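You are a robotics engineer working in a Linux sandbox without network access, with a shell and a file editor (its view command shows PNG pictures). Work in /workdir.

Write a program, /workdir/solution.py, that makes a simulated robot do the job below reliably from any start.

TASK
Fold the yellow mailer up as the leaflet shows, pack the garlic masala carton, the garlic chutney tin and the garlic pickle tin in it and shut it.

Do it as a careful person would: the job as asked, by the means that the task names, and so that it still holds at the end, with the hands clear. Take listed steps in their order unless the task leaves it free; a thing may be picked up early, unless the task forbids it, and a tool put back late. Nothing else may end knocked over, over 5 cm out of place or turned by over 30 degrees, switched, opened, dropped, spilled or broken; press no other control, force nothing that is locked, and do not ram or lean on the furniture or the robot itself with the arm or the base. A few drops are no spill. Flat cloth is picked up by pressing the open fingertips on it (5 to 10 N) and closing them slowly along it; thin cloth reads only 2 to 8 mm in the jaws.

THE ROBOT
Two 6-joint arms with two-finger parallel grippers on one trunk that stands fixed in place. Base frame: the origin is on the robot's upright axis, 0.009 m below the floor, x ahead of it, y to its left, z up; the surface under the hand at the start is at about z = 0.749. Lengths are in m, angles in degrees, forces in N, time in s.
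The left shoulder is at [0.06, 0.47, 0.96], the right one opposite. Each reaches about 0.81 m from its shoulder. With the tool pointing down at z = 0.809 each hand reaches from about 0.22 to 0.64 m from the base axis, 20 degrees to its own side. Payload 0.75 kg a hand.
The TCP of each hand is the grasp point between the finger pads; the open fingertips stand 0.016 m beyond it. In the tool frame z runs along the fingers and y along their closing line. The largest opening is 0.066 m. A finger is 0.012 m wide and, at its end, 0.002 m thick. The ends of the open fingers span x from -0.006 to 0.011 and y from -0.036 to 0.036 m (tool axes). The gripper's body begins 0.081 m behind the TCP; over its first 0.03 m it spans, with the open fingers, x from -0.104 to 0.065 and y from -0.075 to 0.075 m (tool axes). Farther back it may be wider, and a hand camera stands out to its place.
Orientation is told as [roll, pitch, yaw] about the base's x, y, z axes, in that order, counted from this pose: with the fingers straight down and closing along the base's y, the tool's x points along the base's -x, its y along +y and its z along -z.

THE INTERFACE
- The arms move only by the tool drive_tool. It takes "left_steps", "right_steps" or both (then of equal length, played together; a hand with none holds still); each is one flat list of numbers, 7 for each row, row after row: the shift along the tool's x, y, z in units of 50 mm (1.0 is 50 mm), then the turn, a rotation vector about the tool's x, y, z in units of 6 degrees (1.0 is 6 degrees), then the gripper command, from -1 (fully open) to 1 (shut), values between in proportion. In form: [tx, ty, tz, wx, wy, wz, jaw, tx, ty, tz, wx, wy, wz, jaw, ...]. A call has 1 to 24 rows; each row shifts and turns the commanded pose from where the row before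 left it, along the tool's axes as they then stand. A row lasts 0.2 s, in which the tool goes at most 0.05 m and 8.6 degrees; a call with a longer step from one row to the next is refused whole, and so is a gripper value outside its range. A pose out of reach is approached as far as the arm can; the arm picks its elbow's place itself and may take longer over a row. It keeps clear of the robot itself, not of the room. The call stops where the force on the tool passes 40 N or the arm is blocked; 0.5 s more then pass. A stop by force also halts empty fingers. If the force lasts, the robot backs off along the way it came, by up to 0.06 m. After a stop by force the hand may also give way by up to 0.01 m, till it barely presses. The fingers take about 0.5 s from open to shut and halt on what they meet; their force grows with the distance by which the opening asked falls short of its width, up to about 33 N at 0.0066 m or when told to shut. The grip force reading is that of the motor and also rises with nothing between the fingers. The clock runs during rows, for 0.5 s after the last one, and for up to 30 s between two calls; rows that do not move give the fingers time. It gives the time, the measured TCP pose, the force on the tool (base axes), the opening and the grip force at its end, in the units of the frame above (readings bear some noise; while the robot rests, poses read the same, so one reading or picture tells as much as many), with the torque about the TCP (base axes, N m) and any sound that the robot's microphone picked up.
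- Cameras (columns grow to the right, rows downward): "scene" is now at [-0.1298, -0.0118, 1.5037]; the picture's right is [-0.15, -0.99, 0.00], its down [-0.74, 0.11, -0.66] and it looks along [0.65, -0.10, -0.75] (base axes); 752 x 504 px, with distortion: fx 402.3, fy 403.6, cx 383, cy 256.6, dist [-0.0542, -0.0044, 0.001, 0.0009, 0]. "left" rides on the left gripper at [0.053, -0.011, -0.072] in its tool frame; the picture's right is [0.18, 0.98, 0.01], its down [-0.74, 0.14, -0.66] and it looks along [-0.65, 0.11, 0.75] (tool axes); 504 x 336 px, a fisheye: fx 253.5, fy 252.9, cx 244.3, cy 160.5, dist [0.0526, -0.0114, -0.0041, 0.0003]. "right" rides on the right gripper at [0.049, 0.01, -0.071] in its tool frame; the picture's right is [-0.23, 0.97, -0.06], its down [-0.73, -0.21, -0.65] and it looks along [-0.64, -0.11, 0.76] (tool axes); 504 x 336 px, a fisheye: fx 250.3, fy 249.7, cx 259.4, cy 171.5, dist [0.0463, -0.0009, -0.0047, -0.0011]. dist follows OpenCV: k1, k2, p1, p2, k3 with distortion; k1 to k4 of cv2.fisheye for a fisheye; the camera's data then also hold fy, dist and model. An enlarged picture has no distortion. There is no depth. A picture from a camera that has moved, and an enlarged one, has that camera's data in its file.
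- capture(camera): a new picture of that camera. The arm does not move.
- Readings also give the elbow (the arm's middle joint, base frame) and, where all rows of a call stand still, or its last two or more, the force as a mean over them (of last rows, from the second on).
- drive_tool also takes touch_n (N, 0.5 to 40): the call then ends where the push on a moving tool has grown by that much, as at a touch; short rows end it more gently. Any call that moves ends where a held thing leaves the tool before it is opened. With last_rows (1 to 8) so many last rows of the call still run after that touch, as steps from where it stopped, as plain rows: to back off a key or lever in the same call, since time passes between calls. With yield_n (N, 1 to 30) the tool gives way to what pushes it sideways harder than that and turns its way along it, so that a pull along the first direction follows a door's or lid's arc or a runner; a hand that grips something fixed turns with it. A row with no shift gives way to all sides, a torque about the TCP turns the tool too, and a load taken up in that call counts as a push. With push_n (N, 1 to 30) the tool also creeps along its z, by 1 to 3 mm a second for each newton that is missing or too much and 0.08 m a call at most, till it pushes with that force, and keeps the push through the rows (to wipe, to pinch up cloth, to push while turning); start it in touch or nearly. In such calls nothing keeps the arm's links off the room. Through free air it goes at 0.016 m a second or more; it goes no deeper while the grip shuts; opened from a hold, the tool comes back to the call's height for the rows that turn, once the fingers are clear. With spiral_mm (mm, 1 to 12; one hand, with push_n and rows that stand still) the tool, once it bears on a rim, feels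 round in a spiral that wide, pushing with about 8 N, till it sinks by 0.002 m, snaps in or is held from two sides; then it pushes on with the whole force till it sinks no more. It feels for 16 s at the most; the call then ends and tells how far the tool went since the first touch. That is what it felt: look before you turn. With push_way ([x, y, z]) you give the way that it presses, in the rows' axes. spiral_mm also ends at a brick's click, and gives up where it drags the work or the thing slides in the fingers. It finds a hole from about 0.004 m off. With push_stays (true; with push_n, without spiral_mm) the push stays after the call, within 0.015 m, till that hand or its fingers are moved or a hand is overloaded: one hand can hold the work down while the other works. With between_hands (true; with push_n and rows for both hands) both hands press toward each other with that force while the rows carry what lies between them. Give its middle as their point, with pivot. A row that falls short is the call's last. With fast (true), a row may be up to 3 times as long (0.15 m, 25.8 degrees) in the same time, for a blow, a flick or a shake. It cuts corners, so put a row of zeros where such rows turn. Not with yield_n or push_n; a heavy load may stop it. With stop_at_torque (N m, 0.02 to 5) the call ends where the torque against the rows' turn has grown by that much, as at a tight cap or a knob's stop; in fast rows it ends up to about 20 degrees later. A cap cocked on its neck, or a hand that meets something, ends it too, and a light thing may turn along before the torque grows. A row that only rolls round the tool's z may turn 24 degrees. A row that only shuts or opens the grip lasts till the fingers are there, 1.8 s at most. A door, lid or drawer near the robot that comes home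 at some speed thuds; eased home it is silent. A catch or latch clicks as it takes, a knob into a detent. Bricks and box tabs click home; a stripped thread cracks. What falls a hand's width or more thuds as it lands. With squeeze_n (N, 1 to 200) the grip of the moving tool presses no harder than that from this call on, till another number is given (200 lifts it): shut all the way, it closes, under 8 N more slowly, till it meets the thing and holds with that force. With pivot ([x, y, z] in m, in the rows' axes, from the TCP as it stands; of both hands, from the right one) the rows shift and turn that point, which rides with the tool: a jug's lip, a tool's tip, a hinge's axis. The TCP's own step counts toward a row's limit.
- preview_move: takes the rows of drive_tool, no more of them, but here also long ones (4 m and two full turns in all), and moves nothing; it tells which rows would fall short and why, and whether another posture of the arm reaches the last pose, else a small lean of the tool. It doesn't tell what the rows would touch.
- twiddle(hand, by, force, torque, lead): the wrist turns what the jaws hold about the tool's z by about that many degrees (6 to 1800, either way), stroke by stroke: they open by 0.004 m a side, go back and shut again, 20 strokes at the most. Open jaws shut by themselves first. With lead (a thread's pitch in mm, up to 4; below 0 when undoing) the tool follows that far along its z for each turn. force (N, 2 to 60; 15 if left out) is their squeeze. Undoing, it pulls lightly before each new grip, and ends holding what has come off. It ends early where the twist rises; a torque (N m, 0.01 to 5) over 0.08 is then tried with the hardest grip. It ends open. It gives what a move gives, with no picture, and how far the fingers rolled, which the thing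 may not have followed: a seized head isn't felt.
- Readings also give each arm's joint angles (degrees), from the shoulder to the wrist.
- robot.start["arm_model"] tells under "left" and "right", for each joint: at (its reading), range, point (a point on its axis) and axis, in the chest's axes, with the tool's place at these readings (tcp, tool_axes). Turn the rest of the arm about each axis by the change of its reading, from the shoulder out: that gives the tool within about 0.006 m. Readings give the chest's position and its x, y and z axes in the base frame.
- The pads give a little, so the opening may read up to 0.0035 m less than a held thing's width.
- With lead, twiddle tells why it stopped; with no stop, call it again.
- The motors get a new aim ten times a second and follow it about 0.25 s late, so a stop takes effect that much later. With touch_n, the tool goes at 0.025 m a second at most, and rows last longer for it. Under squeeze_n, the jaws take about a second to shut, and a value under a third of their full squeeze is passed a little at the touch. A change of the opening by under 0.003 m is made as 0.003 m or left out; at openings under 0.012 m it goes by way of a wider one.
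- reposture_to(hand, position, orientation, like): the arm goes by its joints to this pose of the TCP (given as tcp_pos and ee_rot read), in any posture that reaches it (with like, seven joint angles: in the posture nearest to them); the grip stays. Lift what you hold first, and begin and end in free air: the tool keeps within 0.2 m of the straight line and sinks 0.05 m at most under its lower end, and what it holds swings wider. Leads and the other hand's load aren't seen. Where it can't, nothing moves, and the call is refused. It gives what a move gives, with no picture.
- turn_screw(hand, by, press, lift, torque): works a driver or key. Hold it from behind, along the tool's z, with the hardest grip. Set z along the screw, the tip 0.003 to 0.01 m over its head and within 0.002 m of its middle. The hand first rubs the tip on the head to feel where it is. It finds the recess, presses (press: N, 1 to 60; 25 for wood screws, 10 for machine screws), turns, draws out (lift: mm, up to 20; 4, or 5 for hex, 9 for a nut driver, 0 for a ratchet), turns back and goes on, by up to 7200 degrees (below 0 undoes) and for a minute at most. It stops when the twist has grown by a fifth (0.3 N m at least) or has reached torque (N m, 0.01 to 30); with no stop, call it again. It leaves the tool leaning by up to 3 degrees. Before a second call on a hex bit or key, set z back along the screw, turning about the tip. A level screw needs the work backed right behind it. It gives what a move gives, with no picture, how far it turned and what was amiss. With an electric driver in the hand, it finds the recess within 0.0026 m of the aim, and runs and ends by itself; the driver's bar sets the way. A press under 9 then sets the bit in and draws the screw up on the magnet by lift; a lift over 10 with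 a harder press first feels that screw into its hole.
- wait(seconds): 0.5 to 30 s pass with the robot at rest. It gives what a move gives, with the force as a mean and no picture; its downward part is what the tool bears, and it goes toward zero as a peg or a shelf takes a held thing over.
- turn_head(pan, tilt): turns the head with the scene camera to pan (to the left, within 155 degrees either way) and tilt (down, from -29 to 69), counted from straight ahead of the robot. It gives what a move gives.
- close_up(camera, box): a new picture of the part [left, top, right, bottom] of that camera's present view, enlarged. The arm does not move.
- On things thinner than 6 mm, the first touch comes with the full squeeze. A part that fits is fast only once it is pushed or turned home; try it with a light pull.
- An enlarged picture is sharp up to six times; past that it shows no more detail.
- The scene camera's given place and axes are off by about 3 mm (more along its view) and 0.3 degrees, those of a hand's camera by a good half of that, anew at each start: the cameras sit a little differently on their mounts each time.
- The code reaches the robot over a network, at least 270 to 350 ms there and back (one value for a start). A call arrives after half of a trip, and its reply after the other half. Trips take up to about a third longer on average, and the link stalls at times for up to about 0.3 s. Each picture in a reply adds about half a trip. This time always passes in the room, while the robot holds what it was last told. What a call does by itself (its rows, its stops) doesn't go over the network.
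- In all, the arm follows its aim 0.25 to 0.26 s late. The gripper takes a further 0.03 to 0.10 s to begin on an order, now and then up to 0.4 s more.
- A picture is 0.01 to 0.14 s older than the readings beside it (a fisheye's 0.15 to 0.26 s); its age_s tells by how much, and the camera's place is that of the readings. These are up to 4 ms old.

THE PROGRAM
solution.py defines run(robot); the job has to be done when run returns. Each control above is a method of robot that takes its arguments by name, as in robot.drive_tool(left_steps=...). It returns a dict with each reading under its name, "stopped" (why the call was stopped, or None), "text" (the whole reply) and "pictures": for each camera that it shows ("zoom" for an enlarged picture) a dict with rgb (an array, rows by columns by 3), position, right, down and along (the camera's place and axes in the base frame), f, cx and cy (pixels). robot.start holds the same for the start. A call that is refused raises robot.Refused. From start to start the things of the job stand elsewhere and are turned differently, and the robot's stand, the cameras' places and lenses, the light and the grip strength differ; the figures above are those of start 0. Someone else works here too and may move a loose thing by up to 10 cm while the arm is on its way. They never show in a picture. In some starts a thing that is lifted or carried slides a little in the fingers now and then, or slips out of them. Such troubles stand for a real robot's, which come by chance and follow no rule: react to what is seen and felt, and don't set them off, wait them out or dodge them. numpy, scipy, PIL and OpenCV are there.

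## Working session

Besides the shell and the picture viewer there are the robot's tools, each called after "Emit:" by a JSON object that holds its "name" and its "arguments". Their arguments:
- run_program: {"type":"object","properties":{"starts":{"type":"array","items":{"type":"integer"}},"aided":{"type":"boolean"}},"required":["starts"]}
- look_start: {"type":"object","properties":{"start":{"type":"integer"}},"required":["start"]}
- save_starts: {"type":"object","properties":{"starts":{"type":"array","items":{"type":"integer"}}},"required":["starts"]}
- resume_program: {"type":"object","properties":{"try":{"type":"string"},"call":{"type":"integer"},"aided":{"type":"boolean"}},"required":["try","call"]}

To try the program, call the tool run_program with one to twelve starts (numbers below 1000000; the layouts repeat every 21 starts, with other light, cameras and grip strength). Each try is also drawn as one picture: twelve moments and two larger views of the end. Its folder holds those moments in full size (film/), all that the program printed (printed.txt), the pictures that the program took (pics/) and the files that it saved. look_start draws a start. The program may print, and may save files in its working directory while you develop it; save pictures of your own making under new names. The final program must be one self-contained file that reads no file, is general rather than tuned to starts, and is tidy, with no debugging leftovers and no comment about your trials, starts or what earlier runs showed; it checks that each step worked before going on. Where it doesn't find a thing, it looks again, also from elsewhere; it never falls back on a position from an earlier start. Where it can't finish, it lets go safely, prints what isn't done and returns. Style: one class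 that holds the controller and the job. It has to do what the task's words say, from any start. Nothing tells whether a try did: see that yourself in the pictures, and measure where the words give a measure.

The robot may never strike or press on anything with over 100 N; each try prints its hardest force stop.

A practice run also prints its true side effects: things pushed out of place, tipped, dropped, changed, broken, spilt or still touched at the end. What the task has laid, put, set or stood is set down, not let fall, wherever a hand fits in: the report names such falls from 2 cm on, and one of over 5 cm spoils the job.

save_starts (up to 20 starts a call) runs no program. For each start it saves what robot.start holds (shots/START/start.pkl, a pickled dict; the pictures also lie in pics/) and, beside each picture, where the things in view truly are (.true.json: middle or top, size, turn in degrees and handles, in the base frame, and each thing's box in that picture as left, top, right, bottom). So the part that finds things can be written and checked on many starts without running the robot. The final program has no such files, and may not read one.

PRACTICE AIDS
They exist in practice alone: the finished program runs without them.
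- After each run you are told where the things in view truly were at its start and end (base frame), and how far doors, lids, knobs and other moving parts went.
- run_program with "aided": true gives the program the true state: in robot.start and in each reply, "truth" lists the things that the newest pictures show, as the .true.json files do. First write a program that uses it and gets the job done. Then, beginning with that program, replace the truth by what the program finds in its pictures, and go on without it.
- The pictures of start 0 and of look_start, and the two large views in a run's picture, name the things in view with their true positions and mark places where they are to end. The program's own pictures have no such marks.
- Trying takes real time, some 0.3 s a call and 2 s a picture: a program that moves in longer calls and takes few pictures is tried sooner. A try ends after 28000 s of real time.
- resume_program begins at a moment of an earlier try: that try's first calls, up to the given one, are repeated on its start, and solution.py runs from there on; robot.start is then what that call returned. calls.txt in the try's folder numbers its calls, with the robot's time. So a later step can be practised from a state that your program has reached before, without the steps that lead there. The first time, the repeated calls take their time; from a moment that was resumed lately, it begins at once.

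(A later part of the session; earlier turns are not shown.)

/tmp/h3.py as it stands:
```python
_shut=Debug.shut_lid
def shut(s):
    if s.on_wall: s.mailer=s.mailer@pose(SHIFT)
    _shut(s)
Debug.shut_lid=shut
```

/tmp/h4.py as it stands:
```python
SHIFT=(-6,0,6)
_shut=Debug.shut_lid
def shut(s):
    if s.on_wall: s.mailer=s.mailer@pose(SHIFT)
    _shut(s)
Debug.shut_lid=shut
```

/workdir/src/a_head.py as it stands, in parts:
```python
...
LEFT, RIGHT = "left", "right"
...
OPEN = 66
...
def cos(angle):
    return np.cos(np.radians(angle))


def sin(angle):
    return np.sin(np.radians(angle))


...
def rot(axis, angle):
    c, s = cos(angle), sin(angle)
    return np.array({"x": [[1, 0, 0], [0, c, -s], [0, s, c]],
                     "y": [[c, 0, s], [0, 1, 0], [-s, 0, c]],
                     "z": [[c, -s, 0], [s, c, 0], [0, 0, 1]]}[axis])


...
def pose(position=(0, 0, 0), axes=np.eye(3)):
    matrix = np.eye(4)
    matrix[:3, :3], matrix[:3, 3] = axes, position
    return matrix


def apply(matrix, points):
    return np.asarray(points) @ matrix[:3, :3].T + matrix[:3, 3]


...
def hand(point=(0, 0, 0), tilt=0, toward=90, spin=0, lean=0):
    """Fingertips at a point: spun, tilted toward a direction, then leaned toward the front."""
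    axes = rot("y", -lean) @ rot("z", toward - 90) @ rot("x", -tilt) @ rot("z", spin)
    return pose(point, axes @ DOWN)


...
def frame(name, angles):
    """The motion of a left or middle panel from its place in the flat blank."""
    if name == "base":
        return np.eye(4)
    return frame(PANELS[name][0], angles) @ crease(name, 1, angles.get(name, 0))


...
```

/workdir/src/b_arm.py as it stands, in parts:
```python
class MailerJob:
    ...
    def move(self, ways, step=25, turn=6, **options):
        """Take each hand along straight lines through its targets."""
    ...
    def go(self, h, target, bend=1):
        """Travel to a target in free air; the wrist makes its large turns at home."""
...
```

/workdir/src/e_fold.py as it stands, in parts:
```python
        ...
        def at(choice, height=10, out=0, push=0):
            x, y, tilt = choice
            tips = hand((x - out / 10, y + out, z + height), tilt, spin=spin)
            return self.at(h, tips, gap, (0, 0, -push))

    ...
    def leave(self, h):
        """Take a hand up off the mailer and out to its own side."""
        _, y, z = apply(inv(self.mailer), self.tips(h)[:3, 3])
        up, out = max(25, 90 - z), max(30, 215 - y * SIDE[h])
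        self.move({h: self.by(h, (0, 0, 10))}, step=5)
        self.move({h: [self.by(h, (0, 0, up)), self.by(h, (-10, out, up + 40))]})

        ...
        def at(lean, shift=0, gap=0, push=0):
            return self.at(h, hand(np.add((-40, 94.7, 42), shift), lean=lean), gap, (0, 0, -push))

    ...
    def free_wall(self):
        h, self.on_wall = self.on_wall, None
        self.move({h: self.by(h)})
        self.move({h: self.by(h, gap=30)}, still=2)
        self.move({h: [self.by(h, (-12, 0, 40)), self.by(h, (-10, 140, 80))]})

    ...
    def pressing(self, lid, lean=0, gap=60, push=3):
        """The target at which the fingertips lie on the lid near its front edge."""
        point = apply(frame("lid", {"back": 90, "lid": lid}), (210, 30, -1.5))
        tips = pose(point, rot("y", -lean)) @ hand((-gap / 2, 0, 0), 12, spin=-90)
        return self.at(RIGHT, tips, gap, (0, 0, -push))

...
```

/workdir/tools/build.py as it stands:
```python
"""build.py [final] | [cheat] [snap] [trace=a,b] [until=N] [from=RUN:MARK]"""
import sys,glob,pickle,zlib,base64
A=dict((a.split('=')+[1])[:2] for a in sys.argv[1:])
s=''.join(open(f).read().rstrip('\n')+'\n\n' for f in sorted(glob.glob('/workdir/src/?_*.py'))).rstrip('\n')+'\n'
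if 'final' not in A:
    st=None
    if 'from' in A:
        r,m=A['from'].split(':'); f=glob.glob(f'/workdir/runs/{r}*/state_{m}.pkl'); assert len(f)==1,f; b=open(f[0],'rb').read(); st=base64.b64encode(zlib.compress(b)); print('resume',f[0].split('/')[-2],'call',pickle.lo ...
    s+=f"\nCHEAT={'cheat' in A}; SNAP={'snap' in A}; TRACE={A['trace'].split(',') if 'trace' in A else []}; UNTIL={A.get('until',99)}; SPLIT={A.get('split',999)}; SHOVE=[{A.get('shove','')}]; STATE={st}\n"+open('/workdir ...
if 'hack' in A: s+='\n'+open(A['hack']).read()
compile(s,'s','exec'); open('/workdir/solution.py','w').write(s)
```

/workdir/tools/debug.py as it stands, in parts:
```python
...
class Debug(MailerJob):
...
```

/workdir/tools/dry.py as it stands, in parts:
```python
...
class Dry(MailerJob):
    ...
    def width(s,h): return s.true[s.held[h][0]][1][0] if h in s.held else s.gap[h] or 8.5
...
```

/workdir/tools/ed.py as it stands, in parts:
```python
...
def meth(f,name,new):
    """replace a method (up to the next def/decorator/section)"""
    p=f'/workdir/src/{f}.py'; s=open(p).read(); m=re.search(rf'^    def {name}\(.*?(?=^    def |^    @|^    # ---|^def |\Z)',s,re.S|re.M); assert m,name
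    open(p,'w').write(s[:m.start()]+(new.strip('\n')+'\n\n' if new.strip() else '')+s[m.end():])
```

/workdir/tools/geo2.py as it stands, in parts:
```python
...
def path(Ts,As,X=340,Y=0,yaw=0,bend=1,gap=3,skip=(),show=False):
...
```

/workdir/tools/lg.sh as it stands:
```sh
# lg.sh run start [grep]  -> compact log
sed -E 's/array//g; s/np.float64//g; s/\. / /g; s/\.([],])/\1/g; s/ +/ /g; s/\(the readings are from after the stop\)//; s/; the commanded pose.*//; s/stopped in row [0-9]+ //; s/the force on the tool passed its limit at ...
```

```bash
cd /workdir && sed -n '1,/def fold_wing/p' src/e_fold.py
```

```text
    # ------------------------------------------------------------------ moves on the card

    def hold(self, h, place, spots, tilts, z=0, gap=56, force=11, spin=-90):
        """Hold the mailer down with the open fingers' tips, at the first spot within reach.

        If a place is given, the mailer is brought there first.
        """
        def at(choice, height=10, out=0, push=0):
            x, y, tilt = choice
            tips = hand((x - out / 10, y + out, z + height), tilt, spin=spin)
            return self.at(h, tips, gap, (0, 0, -push))

        for _ in range(5):
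            if place is not None:
                self.relocate(place)
            best = self.easiest(h, [(*spot, tilt) for spot in spots for tilt in tilts], at)
            self.go(h, at(best, 125 - z, 200 - best[1]))
            if self.look():
                self.move({h: [at(best, 100 - z, 8), at(best, 25)]}, free=True)
                self.move({h: at(best, 11)}, free=True)
                self.move({h: [at(best, 4), at(best, 4, 0, force)]}, step=3, firm=True)
                if self.look():
                    return
                self.leave(h)
            self.home(LEFT, RIGHT)
        raise RuntimeError("the mailer does not stay under the hand")

    def leave(self, h):
        """Take a hand up off the mailer and out to its own side."""
        _, y, z = apply(inv(self.mailer), self.tips(h)[:3, 3])
        up, out = max(25, 90 - z), max(30, 215 - y * SIDE[h])
        self.move({h: self.by(h, (0, 0, 10))}, step=5)
        self.move({h: [self.by(h, (0, 0, up)), self.by(h, (-10, out, up + 40))]})

    def grab_wall(self, h):
        """Hold the finished tray by a side wall, leaning as far off the lid as the deck allows."""
        def at(lean, shift=0, gap=0, push=0):
            return self.at(h, hand(np.add((-40, 94.7, 42), shift), lean=lean), gap, (0, 0, -push))

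        for _ in range(6):
            if self.on_wall == h:
                return self.look()
            best = self.easiest(h, range(30, 9, -4), at, 8)
            self.go(h, at(best, (-10, 70, 80), 34))
            if self.look():
                self.move({h: at(best, (-10, 0, 40), 34)}, free=True)
                self.move({h: at(best, gap=34)})
                self.move({h: at(best)}, still=3, squeeze_n=200)
                self.on_wall = h
                if 6 < self.width(h) < 13:
                    self.move({h: at(best, push=8)})
                else:
                    self.free_wall()
        raise RuntimeError("the tray's wall cannot be grasped")

    def free_wall(self):
        h, self.on_wall = self.on_wall, None
        self.move({h: self.by(h)})
        self.move({h: self.by(h, gap=30)}, still=2)
        self.move({h: [self.by(h, (-12, 0, 40)), self.by(h, (-10, 140, 80))]})

    def lift_edge(self, h, name, x, y, radius, force):
        """Bend a flat panel up by the friction of the shut fingers on its free edge.

        The other hand, which holds the mailer down, pushes back.
        """
        def at(angle, out, up, push=0):
            point = x, y + radius * cos(angle) + out, radius * sin(angle) + up
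            tips = self.at(h, hand(point, 7, lean=best))[0]
            return tips, 0, push * unit((holder - tips)[:3, 3] * [1, 1, 0])

        def stroke(way, step):
            self.move({h: way, other: [(holder, self.gap[other], press - 0.8 * push)
                                       for _, _, push in way]}, step, firm=True)

        other = OTHER[h]
        holder, press = self.tips(other), self.force[other]
        best = self.easiest(h, (0, -8, -16, -24),
                            lambda lean: self.at(h, hand((x, y + radius + 25, 5), 7, lean=lean)), 8)
        for depth, more in ((4, 0), (4.5, 0.5), (3.5, 1), (5, -0.5), (2.5, 0.5), (6, 1.5), (4, 0)):
            start, push = self.slope(h, name), force + more
            self.go(h, at(0, 25, 70))
            self.move({h: at(0, 10, 20)}, free=True, squeeze_n=200)
            self.move({h: at(0, 9, 5)}, free=True)
            self.move({h: at(0, 9, -depth)}, step=3, firm=True)
            landed = apply(self.tool(h, self.joints(h)), TIP)[2] - self.mailer[2, 3]
            angles = np.linspace(0, 57, 6)[1:]
            if start < 4:
                stroke([at(0, 2, landed - 1, push)], 2)
                stroke([at(0, 0, landed + 4, push)], 1)
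                stroke([at(angle, min(angle / 20, 2), landed, np.interp(angle, (36, 60), (push, 2)))
                        for angle in angles], 3)
            else:
                stroke([at(0, 2, landed - 1), at(0, -8, landed + 4)], 1.5)
                stroke([at(angle, -8, 0) for angle in angles], 3)
            stroke([at(29, 4, 0), at(29, 25, 5), at(29, 45, 55)], 12)
            self.look(h, **{name: (0, 76)})
            if self.slope(h, name) > 17:
                return
        raise RuntimeError(f"the {h} {name} does not come up off the table")

    def pinch(self, h, name, point, toward, bend=1, spin=0, gap=40, back=50, **angles):
        """Take a panel by its faces, coming along its plane; angles bend it as the jaws shut."""
        grip, angles = hand((*point, 0), 90, toward, spin), {**self.angles(h), **angles}
        now, held = frame(name, self.angles(h)) @ grip, frame(name, angles) @ grip

        def at(off, up=0, opening=gap):
            x, y, z = apply(now, (0, 0, -off))
            z = up + max(z, 4 + abs(held[2, 1]) * gap / 2)
            return self.at(h, pose((x, y, z), held[:3, :3]), opening)

        self.go(h, at(back + 15, 25), bend)
        self.move({h: at(back)}, free=True)
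        self.move({h: [at(25), at(0)]}, step=14)
        self.move({h: at(0, 0, 8)}, still=1, squeeze_n=200)
        self.move({h: self.at(h, held)}, still=2)
        self.pinched[h] = name, grip
        if self.has_card(h):
            self.expect(h, **angles)
        return self.has_card(h)

    def regrip(self, h, name, point, toward):
        """Slide the jaws along the card that they hold, and pinch it at another point."""
        if self.has_card(h):
            self.pinched[h] = name, hand((*point, 0), 90, toward)
            held = frame(name, self.angles(h)) @ self.pinched[h][1]
            self.move({h: self.by(h, gap=16)}, still=1)
            self.move({h: self.at(h, held @ pose((0, 0, -10)), 16)}, step=10, free=True)
            self.move({h: self.at(h, held, 8)}, step=4, still=1)
            self.move({h: self.at(h, held)}, still=2)

    def has_card(self, h):
        return 0.8 < self.width(h) < 6

    def turn(self, h, mailer=None, hold=0, **goal):
        """Bend creases to these angles by the pinched panel, and slide the mailer to a pose."""
        if not self.has_card(h):
            return
        (name, grip), start = self.pinched[h], self.angles(h)
        mailer = self.mailer if mailer is None else mailer
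        count = np.ceil(max([steps_between(self.mailer, mailer, 12, 4),
                             *(abs(goal[key] - start[key]) / 5 for key in goal)]))
        way = []
        for share in np.arange(1, count + 1) / count:
            angles = {key: a + (goal.get(key, a) - a) * share for key, a in start.items()}
            way.append(self.at(h, frame(name, angles) @ grip,
                               mailer=blend(self.mailer, mailer, share)))
        self.move({h: way}, step=12, turn=8)
        self.mailer = mailer
        self.expect(h, **goal)
        if hold:
            self.wait(hold)

    def release(self, h, gap=30, back=60, away=(0, 40, 50)):
        self.move({h: self.by(h, gap=gap)}, still=1)
        self.move({h: self.by(h, (0, 0, 8), back)}, step=15)
        self.move({h: self.by(h, away)})

    def relocate(self, place, near=(25, 8)):
        """Slide the mailer to a pose, unless it is near it: by a side wall, or else by a wing."""
        for _ in range(3):
            if steps_between(self.mailer, place, *near) < 1:
                return
            h = RIGHT if heading(self.mailer) + heading(place) > self.mailer[1, 3] / 3 else LEFT
            if self.rolled(h):
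                self.grab_wall(h)
                tips = inv(self.mailer) @ self.tips(h)
                self.move({h: [(blend(self.mailer, place, share) @ tips, 0, np.zeros(3))
                               for share in (0, 0.5, 1)]}, step=10, turn=3)
                self.mailer = place
                self.free_wall()
            else:
                self.pinch(h, "wing", (205, 120), 30, gap=30)
                self.turn(h, place)
                self.release(h, away=(0, 90, 20))
            self.look()

    # ------------------------------------------------------------------ the steps of the job

    def survey(self):
        """Find the mailer, the table and the leaflet, and calibrate both arms on the blank."""
        self.home(LEFT, RIGHT)
        self.find_blank()
        self.find_table()
        self.find_leaflet()
        for h in SIDE:
            self.calibrate(h)

    def ear_reach(self, h):
        tips = frame("back_ear", {"back": 9, "back_ear": 45}) @ hand((103, 120, 0), 90, 60)
        q = self.solve(h, self.at(h, tips)[0], -1)
        return min(*(q - JOINT_RANGE[0]), *(JOINT_RANGE[1] - q))

    def make_room(self):
        front, back = sorted(SIDE, key=self.ear_reach)
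        flat, middle = self.work_place(back, 340, 20, 5, True), self.work_place(front, 340, 0, 0)
        beside = sorted((-155 * SIDE[back], 250 * SIDE[back]))
        self.find_goods(*GOODS)
        self.set_aside(GOODS, [
            (self.mailer, 270, *beside), (flat, 280, *beside), (flat, 65, -235, 235),
            (self.work_place(front, 395, 70, -24), 65,
             *sorted((-235 * SIDE[front], 290 * SIDE[front]))),
            (middle, 999, -235, 235), (middle, 30, -325, 325)])

    def attempts(self, h, name, least, count=3):
        """Count the attempts at a fold, until it is seen to stay bent by the least angle."""
        for attempt in range(count):
            if self.angles(h)[name] < least:
                yield attempt
        if self.angles(h)[name] < least:
            raise RuntimeError(f"the {name.replace('_', ' ')} panel does not stay folded")

    def raise_wall(self, h, wall):
        """Fold the back or the front wall up, with one of its ears as a handle."""
        ahead, ear = (1 if wall == "back" else -1), wall + "_ear"
        places = [self.work_place(h, 340, 20, 5, True),
                  self.work_place(OTHER[h] if wall == "back" else h, 395, 70, -24),
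                  self.work_place(h, 340, 0, 0)]
        start, end = places[:2] if wall == "back" else places[1:]
        for _ in self.attempts(h, wall, 72, 4):
            spots = [(90, 90), (160, 70)] if self.angles(h)["back"] < 10 else []
            self.hold(OTHER[h], start if wall == "front" else None,
                      [*spots, (10 * ahead, 153), (10 * ahead, 195)], (14, 27, 36))
            if self.slope(h, ear) < 17:
                self.lift_edge(h, ear, 88 * ahead, 95, 56, 4)
            now, far = self.angles(h), wall == "back" and self.ear_reach(h) < 1
            raised = {wall: max(now[wall], 4.5 + 4.5 * ahead),
                      ear: max(now[ear], 49.5 - 4.5 * ahead - 0.6 * now[wall])}
            self.pinch(h, ear, (103 * ahead, 120),
                       *((115, 1) if far else (96 - 36 * ahead, -ahead)), **raised)
            self.leave(OTHER[h])
            self.home(OTHER[h])
            if wall == "back":
                self.turn(h, start)
            if not far:
                self.turn(h, **{wall: 70, ear: 20})
                self.turn(h, **{wall: 110, ear: 0})
                self.turn(h, **{wall: 140, ear: -24})
                self.turn(h, end)
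                self.turn(h, hold=15, **{wall: 148})
                self.turn(h, **{wall: 86, ear: 5})
            self.release(h)
            self.look(h, **{wall: (0, 100)})

    def fold_ears(self, h):
        self.hold(OTHER[h], self.work_place(h, 340, 0, 0), [(0, 153)], [27])
        for ear in ("back_ear", "front_ear"):
            for attempt in self.attempts(h, ear, 68):
                wall = self.angles(h)["back"]
                if ear == "back_ear":
                    self.pinch(h, ear, (101, 128), 58, -1, back=55)
                    self.turn(h, back_ear=40)
                    self.turn(h, back_ear=70, back=min(wall, 75))
                else:
                    self.pinch(h, ear, (-101, 125), 180, back=40)
                self.turn(h, hold=15, **{ear: 136 + 6 * attempt})
                self.turn(h, **{ear: 82})
                self.turn(h, back=wall)
                self.release(h, back=35, away=(-10, 50, 50))
                self.look(h, **{ear: (-8, 100)})
        self.leave(OTHER[h])

    def crease_side(self, h):
        """Soften the creases at the foot and the top of an outer wall.

        The jaws reach over the inner wall's own crease, lest it give way instead of the top one.
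        """
        self.hold(OTHER[h], self.work_place(h, 340, 0, 0), [(-10, 36)], [5], gap=20, spin=-160)
        for _ in range(4):
            if self.slope(h, "inner") < 17:
                self.lift_edge(h, "inner", 0, 165, 63, 3.5)
            top = max(self.slope(h, "inner"), 42) - self.angles(h)["outer"]
            self.pinch(h, "inner", (-5, 210), 100, back=45, top=top, inner=0)
            self.turn(h, outer=45, top=30)
            self.turn(h, hold=6, outer=86, top=10)
            self.turn(h, outer=48, top=25)
            self.regrip(h, "top", (-10, 164.5), 110)
            self.turn(h, hold=8, outer=28, top=74)
            self.turn(h, outer=34, top=46)
            held = self.has_card(h)
            self.release(h, gap=22, back=75, away=(0, 60, 10))
            self.look(h, SIDE_SHAPES)
            if held and self.angles(h)["outer"] > 20:
                return self.leave(OTHER[h])
        raise RuntimeError(f"the {h} outer wall does not come up")

    def gather(self, h):
        """Draw the front and the back wall upright, by pressing on the ears of one side."""
        now = self.angles(h)

        def at(share, up, push=0):
            angles = {**now, **{wall: now[wall] + (91 - now[wall]) * share
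                                for wall in ("back", "front")}}
            ends = []
            for ear, ahead in (("back_ear", 1), ("front_ear", -1)):
                rim = np.array([(ahead * np.interp(y, (95, 127, 151), (121.5, 119, 106)), y, 0)
                                for y in range(100, 150)])
                nearest = abs(apply(frame(ear, now), rim)[:, 0] - 33 * ahead).argmin()
                ends.append(apply(frame(ear, angles), rim[nearest]))
            y = unit(ends[0] - ends[1])
            x = unit(np.cross(y, [0, -sin(5), -cos(5)]))
            tips = pose(np.mean(ends, 0) + [0, 0, up], np.c_[x, y, np.cross(x, y)])
            return self.at(h, tips, norm(ends[0] - ends[1]) - 2, (0, 0, -push))

        self.move({h: at(0, 30)}, free=True)
        self.move({h: at(0, 10)}, free=True)
        self.move({h: [at(0, 1), at(0, -2, 8)]}, step=3)
        for share in (0.5, 1):
            self.move({h: at(share, -3, 8)}, still=1)

    def rolling(self, h, outer, curl, push=0, shift=(0, 0, 0)):
        """The target at which the leading finger lies on a side wall that is rolled so far."""
        top, slope = min(90, 0.85 * curl), outer + curl
        panel = frame("inner", {"outer": outer, "top": top, "inner": curl - top})
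        tilt = np.interp(slope, (90, 150, 185, 230), (30, 26, 24, 0))
        point = apply(panel, (-16, np.interp(slope, (150, 200), (210, 216)), -2))
        if slope < 73:
            point = apply(panel, (-16, 228, -1.5)) + [0, 1 - 18 * cos(73), -18 * sin(73)]
        gap = min(62, (102 - point[1]) / cos(tilt)) if slope > 175 else 62
        force = push * np.array([0, -sin(max(slope, 73)) * (slope < 180), cos(max(slope, 73))])
        return self.at(h, hand(point + shift, tilt, lean=17) @ pose((0, gap / 2, 0)), gap, force)

    def push_over(self, h):
        """Push a side wall up with the leading finger, and curl it in between the fingers."""
        now = self.angles(h)
        start = min(now["outer"], 90), min(now["top"] + now["inner"], 150), 0
        far, near = ((0, 40, 50), (0, 25, 0)) if sum(start) < 125 else ((0, 8, 100), (0, 7, 12))
        self.go(h, self.rolling(h, *start, far))
        self.move({h: self.rolling(h, *start, near)}, free=True)
        stages = np.maximum(start, [start, (70, 56, 1), (84, 70, 1.5), (88, 88, 2), (89, 105, 3),
                                    (90, 125, 3), (90, 145, 2), (90, 168, 0)])
        self.move({h: [self.rolling(h, *stage) for a, b in zip(stages, stages[1:])
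                       for stage in np.linspace(a, b, 4)]}, step=6)
        self.expect(h, outer=90, top=90, inner=90, back=89, front=89, back_ear=90, front_ear=90)

    def astride(self, h, z, gap=0, push=0, y=94.7, tilt=0):
        """The target at which the fingers stand on both sides of a side wall."""
        return self.at(h, hand((-16, y, z), tilt, lean=18), gap, (0, 0, -push))

    def close_wall(self, h, height, clicks):
        """Squeeze a rolled wall flat and work its tabs home, till so many clicks are heard.

        As the hand rocks and sinks from its height, it draws the inner wall down.
        """
        def rock(*stages, **options):
            self.move({h: [self.astride(h, z, 0, push, tilt=tilt) for z, push, tilt in stages]},
                      step=2, turn=1.5, still=3, firm=True, **options)

        self.move({h: self.astride(h, height)}, still=4, squeeze_n=8)
        rock((height, 0, 0), squeeze_n=200)
        for up in range(3, 9):
            if self.width(h) > 11:
                rock((height + up, 0, 7), (height - 2, 4, 0))
        for z in np.arange(height - 3, 2, -2).clip(11):
            rock((z, 8, 5), squeeze_n=8)
            rock((z, 8, 5), squeeze_n=200)
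            rock((z, 8, -5))
            if self.clicks >= clicks:
                break
        rock((z, 5, 0))

    def rolled(self, h):
        now = self.angles(h)
        return now["outer"] > 80 and now["top"] + now["inner"] > 160

    def roll_side(self, h):
        """Roll a side wall up and in over the ears, till its tabs click into the base."""
        other, clicks = OTHER[h], self.clicks + 2
        if self.rolled(other):
            self.grab_wall(other)
        else:
            self.go(other, self.at(other, hand((-15, 200, 125), 5, spin=-90), 60))
            self.look()
            self.gather(other)
        for height in (14, 34, 40):
            stayed = self.rolled(h)
            self.push_over(h)
            self.close_wall(h, 14 if stayed else height, clicks)
            locked = stayed or self.clicks >= clicks
            if locked and not self.on_wall:
                self.leave(other)
            gap, y = (36, 90) if locked else (OPEN, 86)
            self.move({h: self.astride(h, 12, gap, y=y)}, still=2)
            self.move({h: self.astride(h, 80, gap, y=y)})
            self.leave(h)
            self.look(h, SIDE_SHAPES)
            if locked:
                break
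        if not (locked and self.rolled(h)):
            raise RuntimeError(f"the {h} inner wall's tabs do not click home")
        if self.on_wall:
            self.free_wall()
        self.hold(h, None, [(-25, 93)], [1], 62.5, gap=40, force=19)
        self.wait(4)
        self.leave(h)
        self.look()

    def fold_wing(self, h):
```

```bash
cd /workdir && cat tools/drystate.py tools/ed.py
```

```text
"""drystate.py glob mark code : dry run from recorded states"""
import sys,glob; sys.path.insert(0,'/workdir/tools'); import dry; from dry import *
dry.CARD=True; dry.HANDS=35; dry.ROOM=12
for f in sorted(glob.glob(f'/workdir/runs/{sys.argv[1]}/state_{sys.argv[2]}.pkl')):
    d=Dry(0); st=pickle.load(open(f,'rb')); st.pop('reply'); d.__dict__.update(st); d.true={}; exec(sys.argv[3]); G={}
    for k,v in d.W.items(): G.setdefault(k.split(' ')[0],[]).append(' '.join(k.split(' ')[1:])+f' {v}')
    print(f.split('/')[-2],d.mailer[:2,3],' | '.join(k+' '+','.join(v) for k,v in G.items()),flush=True)
import re
def sub(f,a,b,n=1):
    p=f'/workdir/src/{f}.py' if '/' not in f else f; s=open(p).read(); assert s.count(a)>=1 and (n==0 or s.count(a)==n),(f,a,s.count(a)); open(p,'w').write(s.replace(a,b))
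def meth(f,name,new):
    """replace a method (up to the next def/decorator/section)"""
    p=f'/workdir/src/{f}.py'; s=open(p).read(); m=re.search(rf'^    def {name}\(.*?(?=^    def |^    @|^    # ---|^def |\Z)',s,re.S|re.M); assert m,name
    open(p,'w').write(s[:m.start()]+(new.strip('\n')+'\n\n' if new.strip() else '')+s[m.end():])
```

```bash
cd /workdir && export OMP_NUM_THREADS=1 && cp -r src /tmp/src_077 && cat > /tmp/e.py <<'EOF'
import sys; sys.path.insert(0,'/workdir/tools'); from ed import *
meth('e_fold','cupping','''
    def cupping(self, lid, flap, radius, up=0):
        """The target at which one fingertip lies on the tuck flap and the other on the lid."""
        angles = {"back": 90, "lid": lid, "flap": flap}
        point = apply(frame("flap", angles), (244.8 + radius, 30, -1.5))
        lean = np.interp(lid, (30, 67), (np.interp(flap, (75, 115), (0, 4)), 37))
        slack = 22 if up else np.interp(flap, (50, 95, 115), (16, 8, 2))
        gap = min(OPEN, (radius * sin(flap) + slack) / cos(lid - lean))
        tips = hand((gap / 2, 0, up), np.interp(lid, (0, 30), (27, 10)), spin=-90)
        return self.at(RIGHT, pose(point, rot("y", -lean)) @ tips, gap, (0, 0, 0 if up else -3))
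''')
meth('e_fold','tuck_flap','''
    def tuck_flap(self):
        """Cup the flap toward the lid and lower both, till the flap is behind the front wall.

        The flap is bent no farther than need be, for its spring is what keeps the lid shut.
        With the lid already half down, cupping would push the box off, so the left hand backs it.
        """
        def cup(*stages):
            self.move({RIGHT: [self.cupping(*stage) for a, b in zip(stages, stages[1:])
                               for stage in np.linspace(a, b, 6)]}, step=4, turn=4)

        def behind(*point):
            return self.at(LEFT, hand(point, 40, lean=-15))

        lid, flap = min(self.angles(RIGHT)["lid"], 55), min(self.angles(RIGHT)["flap"], 90)
        if lid > 30:
            self.go(LEFT, behind(60, 200, 150))
            self.move({LEFT: [behind(90, 0, 110), behind(80, -20, 45)]}, free=True)
            self.move({LEFT: behind(66, -20, 45)}, step=3)
        self.go(RIGHT, self.at(RIGHT, hand((0, 200, 250), 21, spin=-90), 60))
        for up in (25, 8):
            self.move({RIGHT: self.cupping(lid, flap, 46, up)}, free=True)
        cup((lid, flap, 46), (lid, 100, 44), (lid, 118, 42))
        if self.on_wall:
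            self.free_wall()
        cup((lid, 118, 42), (max(lid, 30), 122, 42), (56, 130, 42), (72, 132, 41))
        if self.width(RIGHT) > self.gap[RIGHT] + 9:
            raise RuntimeError("the tuck flap is wedged between the jaws")
        cup((72, 132, 41), (75, 104, 28))
        self.move({RIGHT: [self.pressing(76, 20, 48), self.pressing(78)]}, step=4, turn=4)
        if lid > 30:
            self.move({LEFT: behind(85, 0, 60)})
            self.leave(LEFT)
''')
EOF
python /tmp/e.py && python tools/build.py final && python tools/drystate.py '075_*' 15 'd.tuck_flap()' 2>&1 | cut -c1-260; python tools/drystate.py '075_*' 15 'd.free_wall(); d.expect("right",lid=55,flap=56); d.tuck_flap()' 2>&1 | cut -c1-300
```

```text
075_start63 [360.   2.] tuck_flap.cup r fing-lflap -1,r cam-lflap 3,r fing-llid -1,r rail-lflap -1 | tuck_flap r rail-lflap 1
075_start64 [353.   5.] tuck_flap.cup r fing-lflap -1,r cam-lflap 3,r rail-lflap -1 | tuck_flap.free_wall l d405-lflap 12 | tuck_flap r rail-lflap 1
075_start65 [355.   3.] tuck_flap.cup r fing-lflap -1,r cam-lflap 2,r rail-lflap -1 | tuck_flap r rail-lflap 1
075_start66 [357.   8.] tuck_flap.cup r fing-lflap -1,r fing-llid -1,r cam-lflap 5,r rail-lflap -1 | tuck_flap r rail-lflap 5
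075_start67 [358.   4.] tuck_flap.cup r fing-lflap -1,r cam-lflap 3,r rail-lflap -1 | tuck_flap.free_wall l fing-lfront_ear -1 | tuck_flap r rail-lflap 1
075_start68 [360.   2.] tuck_flap.cup r fing-lflap -1,r cam-lflap 3,r rail-lflap -1 | tuck_flap.free_wall l fing-louter -1 | tuck_flap r rail-lflap 2
075_start69 [358.   4.] tuck_flap.cup r fing-lflap -1,r fing-llid -1,r cam-lflap 3,r rail-lflap -1 | tuck_flap r rail-lflap 3
075_start70 [356.   2.] tuck_flap.cup r fing-lflap -1,r cam-lflap 3,r rail-lflap -1 | tuck_flap r rail-lflap 4
075_start63 [360.   2.] tuck_flap l rail-llid 8,l rail-louter 5,l rail-lback 5,l rail-lwing 7,l rail-ltop 4,l rail-linner 5,l rail-lback_ear 8,l fing-lback -1,r fing-llid -1,r fing-lflap -1 | tuck_flap.cup r fing-lflap -1,r cam-lflap 6,r fing-llid -1,r cam-llid 10
075_start64 [353.   5.] free_wall l d405-lflap 12 | tuck_flap l rail-llid 8,l rail-louter 5,l rail-lback 5,l rail-lwing 7,l rail-lback_ear 8,l rail-ltop 4,l rail-linner 5,r fing-llid -1,r fing-lflap -1 | tuck_flap.cup r fing-lflap -1,r cam-lflap 4,r fing-llid -1,r cam-llid 9,r cam-rwing 12
075_start65 [355.   3.] tuck_flap l rail-llid 8,l rail-louter 5,l rail-lback 5,l rail-lwing 7,l rail-lback_ear 8,l rail-ltop 3,l rail-linner 5,r fing-llid -1,r fing-lflap -1 | tuck_flap.cup r fing-lflap -1,r cam-lflap 4,r fing-llid -1,r cam-llid 9
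075_start66 [357.   8.] tuck_flap l rail-lback 5,l rail-llid 8,l rail-lwing 7,l rail-louter 5,l rail-lback_ear 8,l rail-ltop 4,l rail-linner 5,l cam-llid 11,r fing-lflap -1,r fing-llid -1,r cam-llid 11 | tuck_flap.cup r fing-lflap -1,r cam-lflap 2,r fing-llid -1,r cam-llid 11
075_start67 [358.   4.] free_wall l fing-lfront_ear -1 | tuck_flap l rail-llid 8,l rail-lwing 7,l rail-louter 5,l rail-lback 5,l rail-lback_ear 8,l rail-ltop 4,l rail-linner 5,r fing-llid -1,r fing-lflap -1 | tuck_flap.cup r fing-lflap -1,r cam-lflap 4,r fing-llid -1,r cam-llid 9
075_start68 [360.   2.] free_wall l fing-louter -1 | tuck_flap l rail-llid 8,l rail-louter 5,l rail-lback 5,l rail-lwing 7,l rail-lback_ear 8,l rail-ltop 4,l rail-linner 5,r fing-llid -1,r fing-lflap -1 | tuck_flap.cup r fing-lflap -1,r cam-lflap 4,r fing-llid -1,r cam-llid 9
075_start69 [358.   4.] tuck_flap l rail-lback 5,l rail-llid 8,l rail-lwing 7,l rail-louter 5,l rail-lback_ear 8,l rail-ltop 4,l rail-linner 5,r fing-llid -1,r fing-lflap -1 | tuck_flap.cup r fing-lflap -1,r cam-lflap 3,r fing-llid -1,r cam-llid 10
075_start70 [356.   2.] tuck_flap l rail-llid 8,l rail-lwing 7,l rail-louter 5,l rail-lback 5,l rail-lback_ear 8,l rail-ltop 4,l rail-linner 5,r fing-llid -1 | tuck_flap.cup r fing-lflap -1,r cam-lflap 4,r fing-llid -1,r cam-llid 10
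```

```bash
cd /workdir && export OMP_NUM_THREADS=1 && sed -i 's/hand(point, 40, lean=-15)/hand(point, 30, lean=-18)/' src/e_fold.py && python tools/build.py final && python tools/drystate.py '075_*[37]' 15 'd.free_wall(); d.expect("right",lid=55,flap=56); d.tuck_flap()' 2>&1 | cut -c1-300; python tools/drystate.py '075_*3' 15 'd.free_wall(); d.mailer=pose((25,0,0))@d.mailer; d.expect("right",lid=35,flap=56); d.tuck_flap()' 2>&1 | cut -c1-300; python tools/build.py snap split=8 trace=.cup hack=/tmp/h4.py from=075_start70:15
```

```text
075_start63 [360.   2.] tuck_flap.cup r fing-lflap -1,r cam-lflap 6,r fing-llid -1,r cam-llid 10 | tuck_flap r fing-llid -1,r fing-lflap -1
075_start67 [358.   4.] free_wall l fing-lfront_ear -1 | tuck_flap.cup r fing-lflap -1,r cam-lflap 4,r fing-llid -1,r cam-llid 9 | tuck_flap r fing-llid -1,r fing-lflap -1
075_start63 [385.   2.] tuck_flap l cam-llid 9,r rail-lflap 2,r cam-lflap 2,r fing-lflap -1,r fing-llid -1,r rail-llid 8,r cam-llid 10 | tuck_flap.cup r fing-lflap -1,hands 35,r cam-lflap -1,r fing-llid -1,r rail-lflap -1
resume 075_start70 call 561
```

Emit:
{"name": "resume_program", "arguments": {"try": "075_start70", "call": 561, "aided": true}}

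```text
start 70: the program ran to its end; ended at 1474 s after 57 calls; force stops 0; side effects: none; picture: runs/078_start70/film.png
truly, at the start (base frame, m): yellow mailer middle [0.293, 0.086, 0.745], turned -92.0 degrees; garlic masala carton middle [0.432, -0.348, 0.753], turned -95.0 degrees; yellow mailer inside top [0.297, 0.086, 0.746], turned -92.0 degrees; garlic chutney tin middle [0.511, -0.147, 0.754], turned -148.0 degrees; garlic pickle tin middle [0.346, 0.41, 0.756], turned 104.0 degrees; yellow mailer right inner wall middle [0.285, -0.113, 0.745], turned to 0.0 degrees (shut 90.0, open 0.0); yellow mailer right wall top middle [0.286, -0.078, 0.745], turned to 0.0 degrees (shut 90.0, open 0.0); yellow mailer right outer wall middle [0.288, -0.044, 0.745], turned to 0.0 degrees (shut 90.0, open 0.0); yellow mailer right back ear middle [0.38, -0.04, 0.745], turned to 0.0 degrees (shut 90.0, open 0.0); yellow mailer left outer wall middle [0.299, 0.216, 0.745], turned to 0.0 degrees (shut 90.0, open 0.0); yellow mailer right front ear middle [0.197, -0.032, 0.745], turned to -0.0 degrees (shut 90.0, open 0.0); yellow mailer left wall top middle [0.3, 0.251, 0.745], turned to 0.0 degrees (shut 90.0, open 0.0); yellow mailer right lid wing middle [0.474, -0.032, 0.745], turned to 0.0 degrees (shut 90.0, open 0.0); yellow mailer left back ear middle [0.39, 0.205, 0.745], turned to 0.0 degrees (shut 90.0, open 0.0); yellow mailer left front ear middle [0.207, 0.212, 0.745], turned to -0.0 degrees (shut 90.0, open 0.0); yellow mailer left inner wall middle [0.302, 0.285, 0.745], turned to 0.0 degrees (shut 90.0, open 0.0)
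truly, at the end (base frame, m): yellow mailer middle [0.355, 0.007, 0.745], turned -74.0 degrees; garlic masala carton middle [0.349, 0.042, 0.756], turned 15.0 degrees; garlic chutney tin middle [0.343, -0.031, 0.757], turned -52.0 degrees; garlic pickle tin middle [0.395, -0.016, 0.759], turned 80.0 degrees; yellow mailer right wall top middle [0.38, -0.084, 0.808], turned to 89.4 degrees (shut 90.0, open 0.0); yellow mailer right front ear middle [0.347, -0.094, 0.775], turned to 89.5 degrees (shut 90.0, open 0.0); yellow mailer right outer wall middle [0.381, -0.088, 0.776], turned to 89.6 degrees (shut 90.0, open 0.0); yellow mailer right lid wing middle [0.378, -0.077, 0.782], turned to 89.1 degrees (shut 90.0, open 0.0); yellow mailer right inner wall middle [0.379, -0.081, 0.777], turned to 90.0 degrees (shut 90.0, open 0.0); yellow mailer front wall middle [0.295, -0.009, 0.776], turned to 89.4 degrees (shut 90.0, open 0.0); yellow mailer tuck flap middle [0.298, -0.008, 0.775], turned to 88.4 degrees (shut 90.0, open 0.0); yellow mailer lid middle [0.355, 0.007, 0.805], turned to 91.2 degrees (shut 90.0, open 0.0)
truly, parts that move: yellow mailer right inner wall turns from 90 (shut) to 0 (open) degrees: 0 at the start, 0 to 90 on the way, 90 at the end; yellow mailer right wall top turns from 90 (shut) to 0 (open) degrees: 0 at the start, 0 to 89.4 on the way, 89.4 at the end; yellow mailer right outer wall turns from 90 (shut) to 0 (open) degrees: 0 at the start, 0 to 89.6 on the way, 89.6 at the end; yellow mailer right back ear turns from 90 (shut) to 0 (open) degrees: 0 at the start, 0 to 0 on the way, 0 at the end; yellow mailer left outer wall turns from 90 (shut) to 0 (open) degrees: 0 at the start, 0 to 89.7 on the way, 89.6 at the end; yellow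 mailer right front ear turns from 90 (shut) to 0 (open) degrees: -0 at the start, -0 to 89.5 on the way, 89.5 at the end; yellow mailer left wall top turns from 90 (shut) to 0 (open) degrees: 0 at the start, 0 to 91.3 on the way, 90.4 at the end; yellow mailer right lid wing turns from 90 (shut) to 0 (open) degrees: 0 at the start, 0 to 89.1 on the way, 89.1 at the end
```

```bash
cd /workdir && W=130 bash tools/lg.sh 078 70 'shut_lid' | head -20;  (echo "SHIFT=(6,0,-6)"; cat /tmp/h3.py) > /tmp/h4.py; python tools/build.py snap split=8 trace=.cup hack=/tmp/h4.py from=075_start70:15
```

```text
567 1344s > shut_lid:6.tuck_flap:21.cup:1 r w54.8 off[1.8 -4.9 -2.8] F20 TRUE[352 7 745 15 0] b89.4 f89.4 k70.8 Lw89.1 Rw88.5
569 1348s > shut_lid:6.tuck_flap:21.cup:1 r w46.2 off[0.8 -4.7 -0.6] F17 TRUE[352 7 745 15 0] b89.4 f89.4 k100.6 Lw89.1 Rw88.5
571 1350s > shut_lid:6.tuck_flap:21.cup:1 r w39.4 off[1.5 -4.8 -1.5] F8 TRUE[352 7 745 15 0] b89.4 f89.4 k113.6 Lw89.1 Rw88.5
576 1358s > shut_lid:6.tuck_flap:24.cup:1 r w39.2 off[0.4 -4.6 -0.7] F7 TRUE[352 7 745 15 0] b91.1 f89.2 l10.1 k112.6 Lw89.1 Rw88.
578 1362s > shut_lid:6.tuck_flap:24.cup:1 r w40.2 off[2.7 -4.3 1.9] F12 TRUE[352 7 745 15 0] b91.2 f89.3 l24.3 k113.8 Lw89.1 Rw88.
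580 1364s > shut_lid:6.tuck_flap:24.cup:1 r w40.0 off[1.5 -3.9 3 ] F13 TRUE[352 7 745 15 0] b91.2 f89.3 l36.1 k115.8 Lw89.1 Rw88.5
581 !! shut_lid:6.tuck_flap:24.cup:1 (right hand): the held thing left the tool
583 1370s > shut_lid:6.tuck_flap:24.cup:1 r w38.1 off[-4.6 -0 -5.8] F6 TRUE[356 11 745 15 0] b91.2 f89.4 l60.9 k112.6 Lw89.1 Rw88.
585 1373s > shut_lid:6.tuck_flap:24.cup:1 r w37.5 off[-3.6 -0.1 -4.3] F7 TRUE[357 12 745 15 0] b91.2 f89.4 l69.7 k111.9 Lw89.1 Rw8
587 1375s > shut_lid:6.tuck_flap:24.cup:1 r w38.9 off[-3.9 -0.3 -5.1] F8 TRUE[361 13 745 16 0] b90.9 f88.9 l76.1 k103.0 Lw89.1 Rw8
589 1378s > shut_lid:6.tuck_flap:27.cup:1 r w39.4 off[-0.7 -3.7 -5.8] F12 TRUE[355 8 745 16 0] b90.9 f88.5 l75.6 k99.8 Lw89.1 Rw88
591 1380s > shut_lid:6.tuck_flap:27.cup:1 r w39.4 off[-2.2 -3 -7.6] F12 TRUE[355 8 745 16 0] b90.9 f88.6 l75.6 k99.9 Lw89.1 Rw88.7
602 1438s look shut_lid:15.lid_is_shut:2 True met0.60 M[357.4 -3.5 748.4 15.7] err[2.4 -10.5 3.4 -0.3] b91 f89 l90 k100 Lw90 Rw89 
resume 075_start70 call 561
```

Emit:
{"name": "resume_program", "arguments": {"try": "075_start70", "call": 561, "aided": true}}

```text
start 70: the program ran to its end; ended at 1471 s after 54 calls; force stops 0; side effects: none; picture: runs/079_start70/film.png
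truly, at the start (base frame, m): yellow mailer middle [0.293, 0.086, 0.745], turned -92.0 degrees; garlic masala carton middle [0.432, -0.348, 0.753], turned -95.0 degrees; yellow mailer inside top [0.297, 0.086, 0.746], turned -92.0 degrees; garlic chutney tin middle [0.511, -0.147, 0.754], turned -148.0 degrees; garlic pickle tin middle [0.346, 0.41, 0.756], turned 104.0 degrees; yellow mailer right inner wall middle [0.285, -0.113, 0.745], turned to 0.0 degrees (shut 90.0, open 0.0); yellow mailer right wall top middle [0.286, -0.078, 0.745], turned to 0.0 degrees (shut 90.0, open 0.0); yellow mailer right outer wall middle [0.288, -0.044, 0.745], turned to 0.0 degrees (shut 90.0, open 0.0); yellow mailer right back ear middle [0.38, -0.04, 0.745], turned to 0.0 degrees (shut 90.0, open 0.0); yellow mailer left outer wall middle [0.299, 0.216, 0.745], turned to 0.0 degrees (shut 90.0, open 0.0); yellow mailer right front ear middle [0.197, -0.032, 0.745], turned to -0.0 degrees (shut 90.0, open 0.0); yellow mailer left wall top middle [0.3, 0.251, 0.745], turned to 0.0 degrees (shut 90.0, open 0.0); yellow mailer right lid wing middle [0.474, -0.032, 0.745], turned to 0.0 degrees (shut 90.0, open 0.0); yellow mailer left back ear middle [0.39, 0.205, 0.745], turned to 0.0 degrees (shut 90.0, open 0.0); yellow mailer left front ear middle [0.207, 0.212, 0.745], turned to -0.0 degrees (shut 90.0, open 0.0); yellow mailer left inner wall middle [0.302, 0.285, 0.745], turned to 0.0 degrees (shut 90.0, open 0.0)
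truly, at the end (base frame, m): yellow mailer middle [0.343, 0.003, 0.745], turned -77.0 degrees; garlic masala carton middle [0.34, 0.036, 0.756], turned 13.0 degrees; garlic chutney tin middle [0.331, -0.036, 0.757], turned -55.0 degrees; garlic pickle tin middle [0.383, -0.024, 0.759], turned 77.0 degrees; yellow mailer right wall top middle [0.365, -0.09, 0.808], turned to 89.4 degrees (shut 90.0, open 0.0); yellow mailer right front ear middle [0.331, -0.098, 0.775], turned to 89.5 degrees (shut 90.0, open 0.0); yellow mailer right outer wall middle [0.365, -0.093, 0.776], turned to 89.6 degrees (shut 90.0, open 0.0); yellow mailer right lid wing middle [0.363, -0.082, 0.782], turned to 89.1 degrees (shut 90.0, open 0.0); yellow mailer right inner wall middle [0.364, -0.086, 0.777], turned to 90.0 degrees (shut 90.0, open 0.0); yellow mailer lid middle [0.343, 0.003, 0.805], turned to 91.3 degrees (shut 90.0, open 0.0); yellow mailer front wall middle [0.283, -0.012, 0.776], turned to 89.5 degrees (shut 90.0, open 0.0); yellow mailer tuck flap middle [0.286, -0.011, 0.775], turned to 88.3 degrees (shut 90.0, open 0.0); yellow mailer back wall middle [0.402, 0.017, 0.776], turned to 90.9 degrees (shut 90.0, open 0.0)
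truly, parts that move: yellow mailer right inner wall turns from 90 (shut) to 0 (open) degrees: 0 at the start, 0 to 90 on the way, 90 at the end; yellow mailer right wall top turns from 90 (shut) to 0 (open) degrees: 0 at the start, 0 to 89.4 on the way, 89.4 at the end; yellow mailer right outer wall turns from 90 (shut) to 0 (open) degrees: 0 at the start, 0 to 89.6 on the way, 89.6 at the end; yellow mailer right back ear turns from 90 (shut) to 0 (open) degrees: 0 at the start, 0 to 0 on the way, 0 at the end; yellow mailer left outer wall turns from 90 (shut) to 0 (open) degrees: 0 at the start, 0 to 89.7 on the way, 89.6 at the end; yellow mailer right front ear turns from 90 (shut) to 0 (open) degrees: -0 at the start, -0 to 89.5 on the way, 89.5 at the end; yellow mailer left wall top turns from 90 (shut) to 0 (open) degrees: 0 at the start, 0 to 91.3 on the way, 90.4 at the end; yellow mailer right lid wing turns from 90 (shut) to 0 (open) degrees: 0 at the start, 0 to 89.1 on the way, 89.1 at the end
```

```bash
cd /workdir && W=130 bash tools/lg.sh 079 70 'shut_lid' | head -20; cat > /tmp/h5.py <<'EOF'
_tuck=Debug.tuck_flap
def tuck(s):
    m=s.mailer; first=s.on_wall
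    if first:
        _c=s.cupping
        s.cupping=lambda lid,flap,radius,up=0:_c(lid,min(flap,np.interp(lid,(30,50),(140,88))),radius,up)
    try: _tuck(s)
    finally:
        if first: del s.cupping
Debug.tuck_flap=tuck
EOF
python tools/build.py snap split=8 trace=.cup hack=/tmp/h5.py from=075_start70:15
```

```text
567 1344s > shut_lid:6.tuck_flap:21.cup:1 r w54.8 off[1.3 -4.2 0 ] F20 TRUE[352 7 745 15 0] b89.4 f89.4 l3.0 k79.0 Lw89.1 Rw88.5
569 1348s > shut_lid:6.tuck_flap:21.cup:1 r w46.2 off[1.5 -4.4 5.7] F16 TRUE[352 7 745 15 0] b89.4 f89.4 l4.0 k118.5 Lw89.1 Rw88.5
571 1350s > shut_lid:6.tuck_flap:21.cup:1 r w39.4 off[0.2 -4.4 -2.4] F8 TRUE[352 7 745 15 0] b89.4 f89.4 k135.2 Lw89.1 Rw88.5
576 1359s > shut_lid:6.tuck_flap:24.cup:1 r w37.3 off[0.7 -4.5 -1.1] F17 TRUE[352 7 745 15 0] b90.5 f89.3 l4.7 k133.4 Lw89.1 Rw88.
578 1363s > shut_lid:6.tuck_flap:24.cup:1 r w40.0 off[3.1 -5.7 -0.4] F14 TRUE[351 7 745 15 0] b91.2 f89.3 l18.7 k135.5 Lw89.1 Rw88
580 1366s > shut_lid:6.tuck_flap:24.cup:1 r w40.2 off[4.6 -5.6 4.9] F14 TRUE[350 6 745 15 0] b91.2 f89.3 l29.7 k136.7 Lw89.1 Rw88.
582 1368s > shut_lid:6.tuck_flap:24.cup:1 r w38.9 off[2.4 -4.6 3.9] F10 TRUE[350 7 745 15 0] b91.2 f89.4 l51.2 k140.2 Lw89.1 Rw88.
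584 1372s > shut_lid:6.tuck_flap:24.cup:1 r w37.8 off[-0.2 -3 -0.1] F8 TRUE[350 8 745 15 0] b91.2 f89.4 l68.9 k141.7 Lw89.1 Rw88.6
586 1374s > shut_lid:6.tuck_flap:24.cup:1 r w38.1 off[-1.3 -1.6 0.1] F8 TRUE[351 9 745 15 0] b91.2 f89.4 l75.6 k141.2 Lw89.1 Rw88.
588 1376s > shut_lid:6.tuck_flap:27.cup:1 r w39.4 off[2.5 -5.5 -0.8] F12 TRUE[343 2 745 13 0] b91.2 f89.4 l73.8 k137.6 Lw89.1 Rw88
590 1379s > shut_lid:6.tuck_flap:27.cup:1 r w40.0 off[1.1 -5.6 -1.2] F12 TRUE[342 1 745 13 0] b91.2 f89.4 l73.1 k135.7 Lw89.1 Rw88
601 1437s look shut_lid:15.lid_is_shut:2 False met0.55 M[351.1 -3.9 736.4 13.4] err[8.1 -6.9 -8.6 0.4] b88 f90 l84(91!!) k100 Lw90
resume 075_start70 call 561
```

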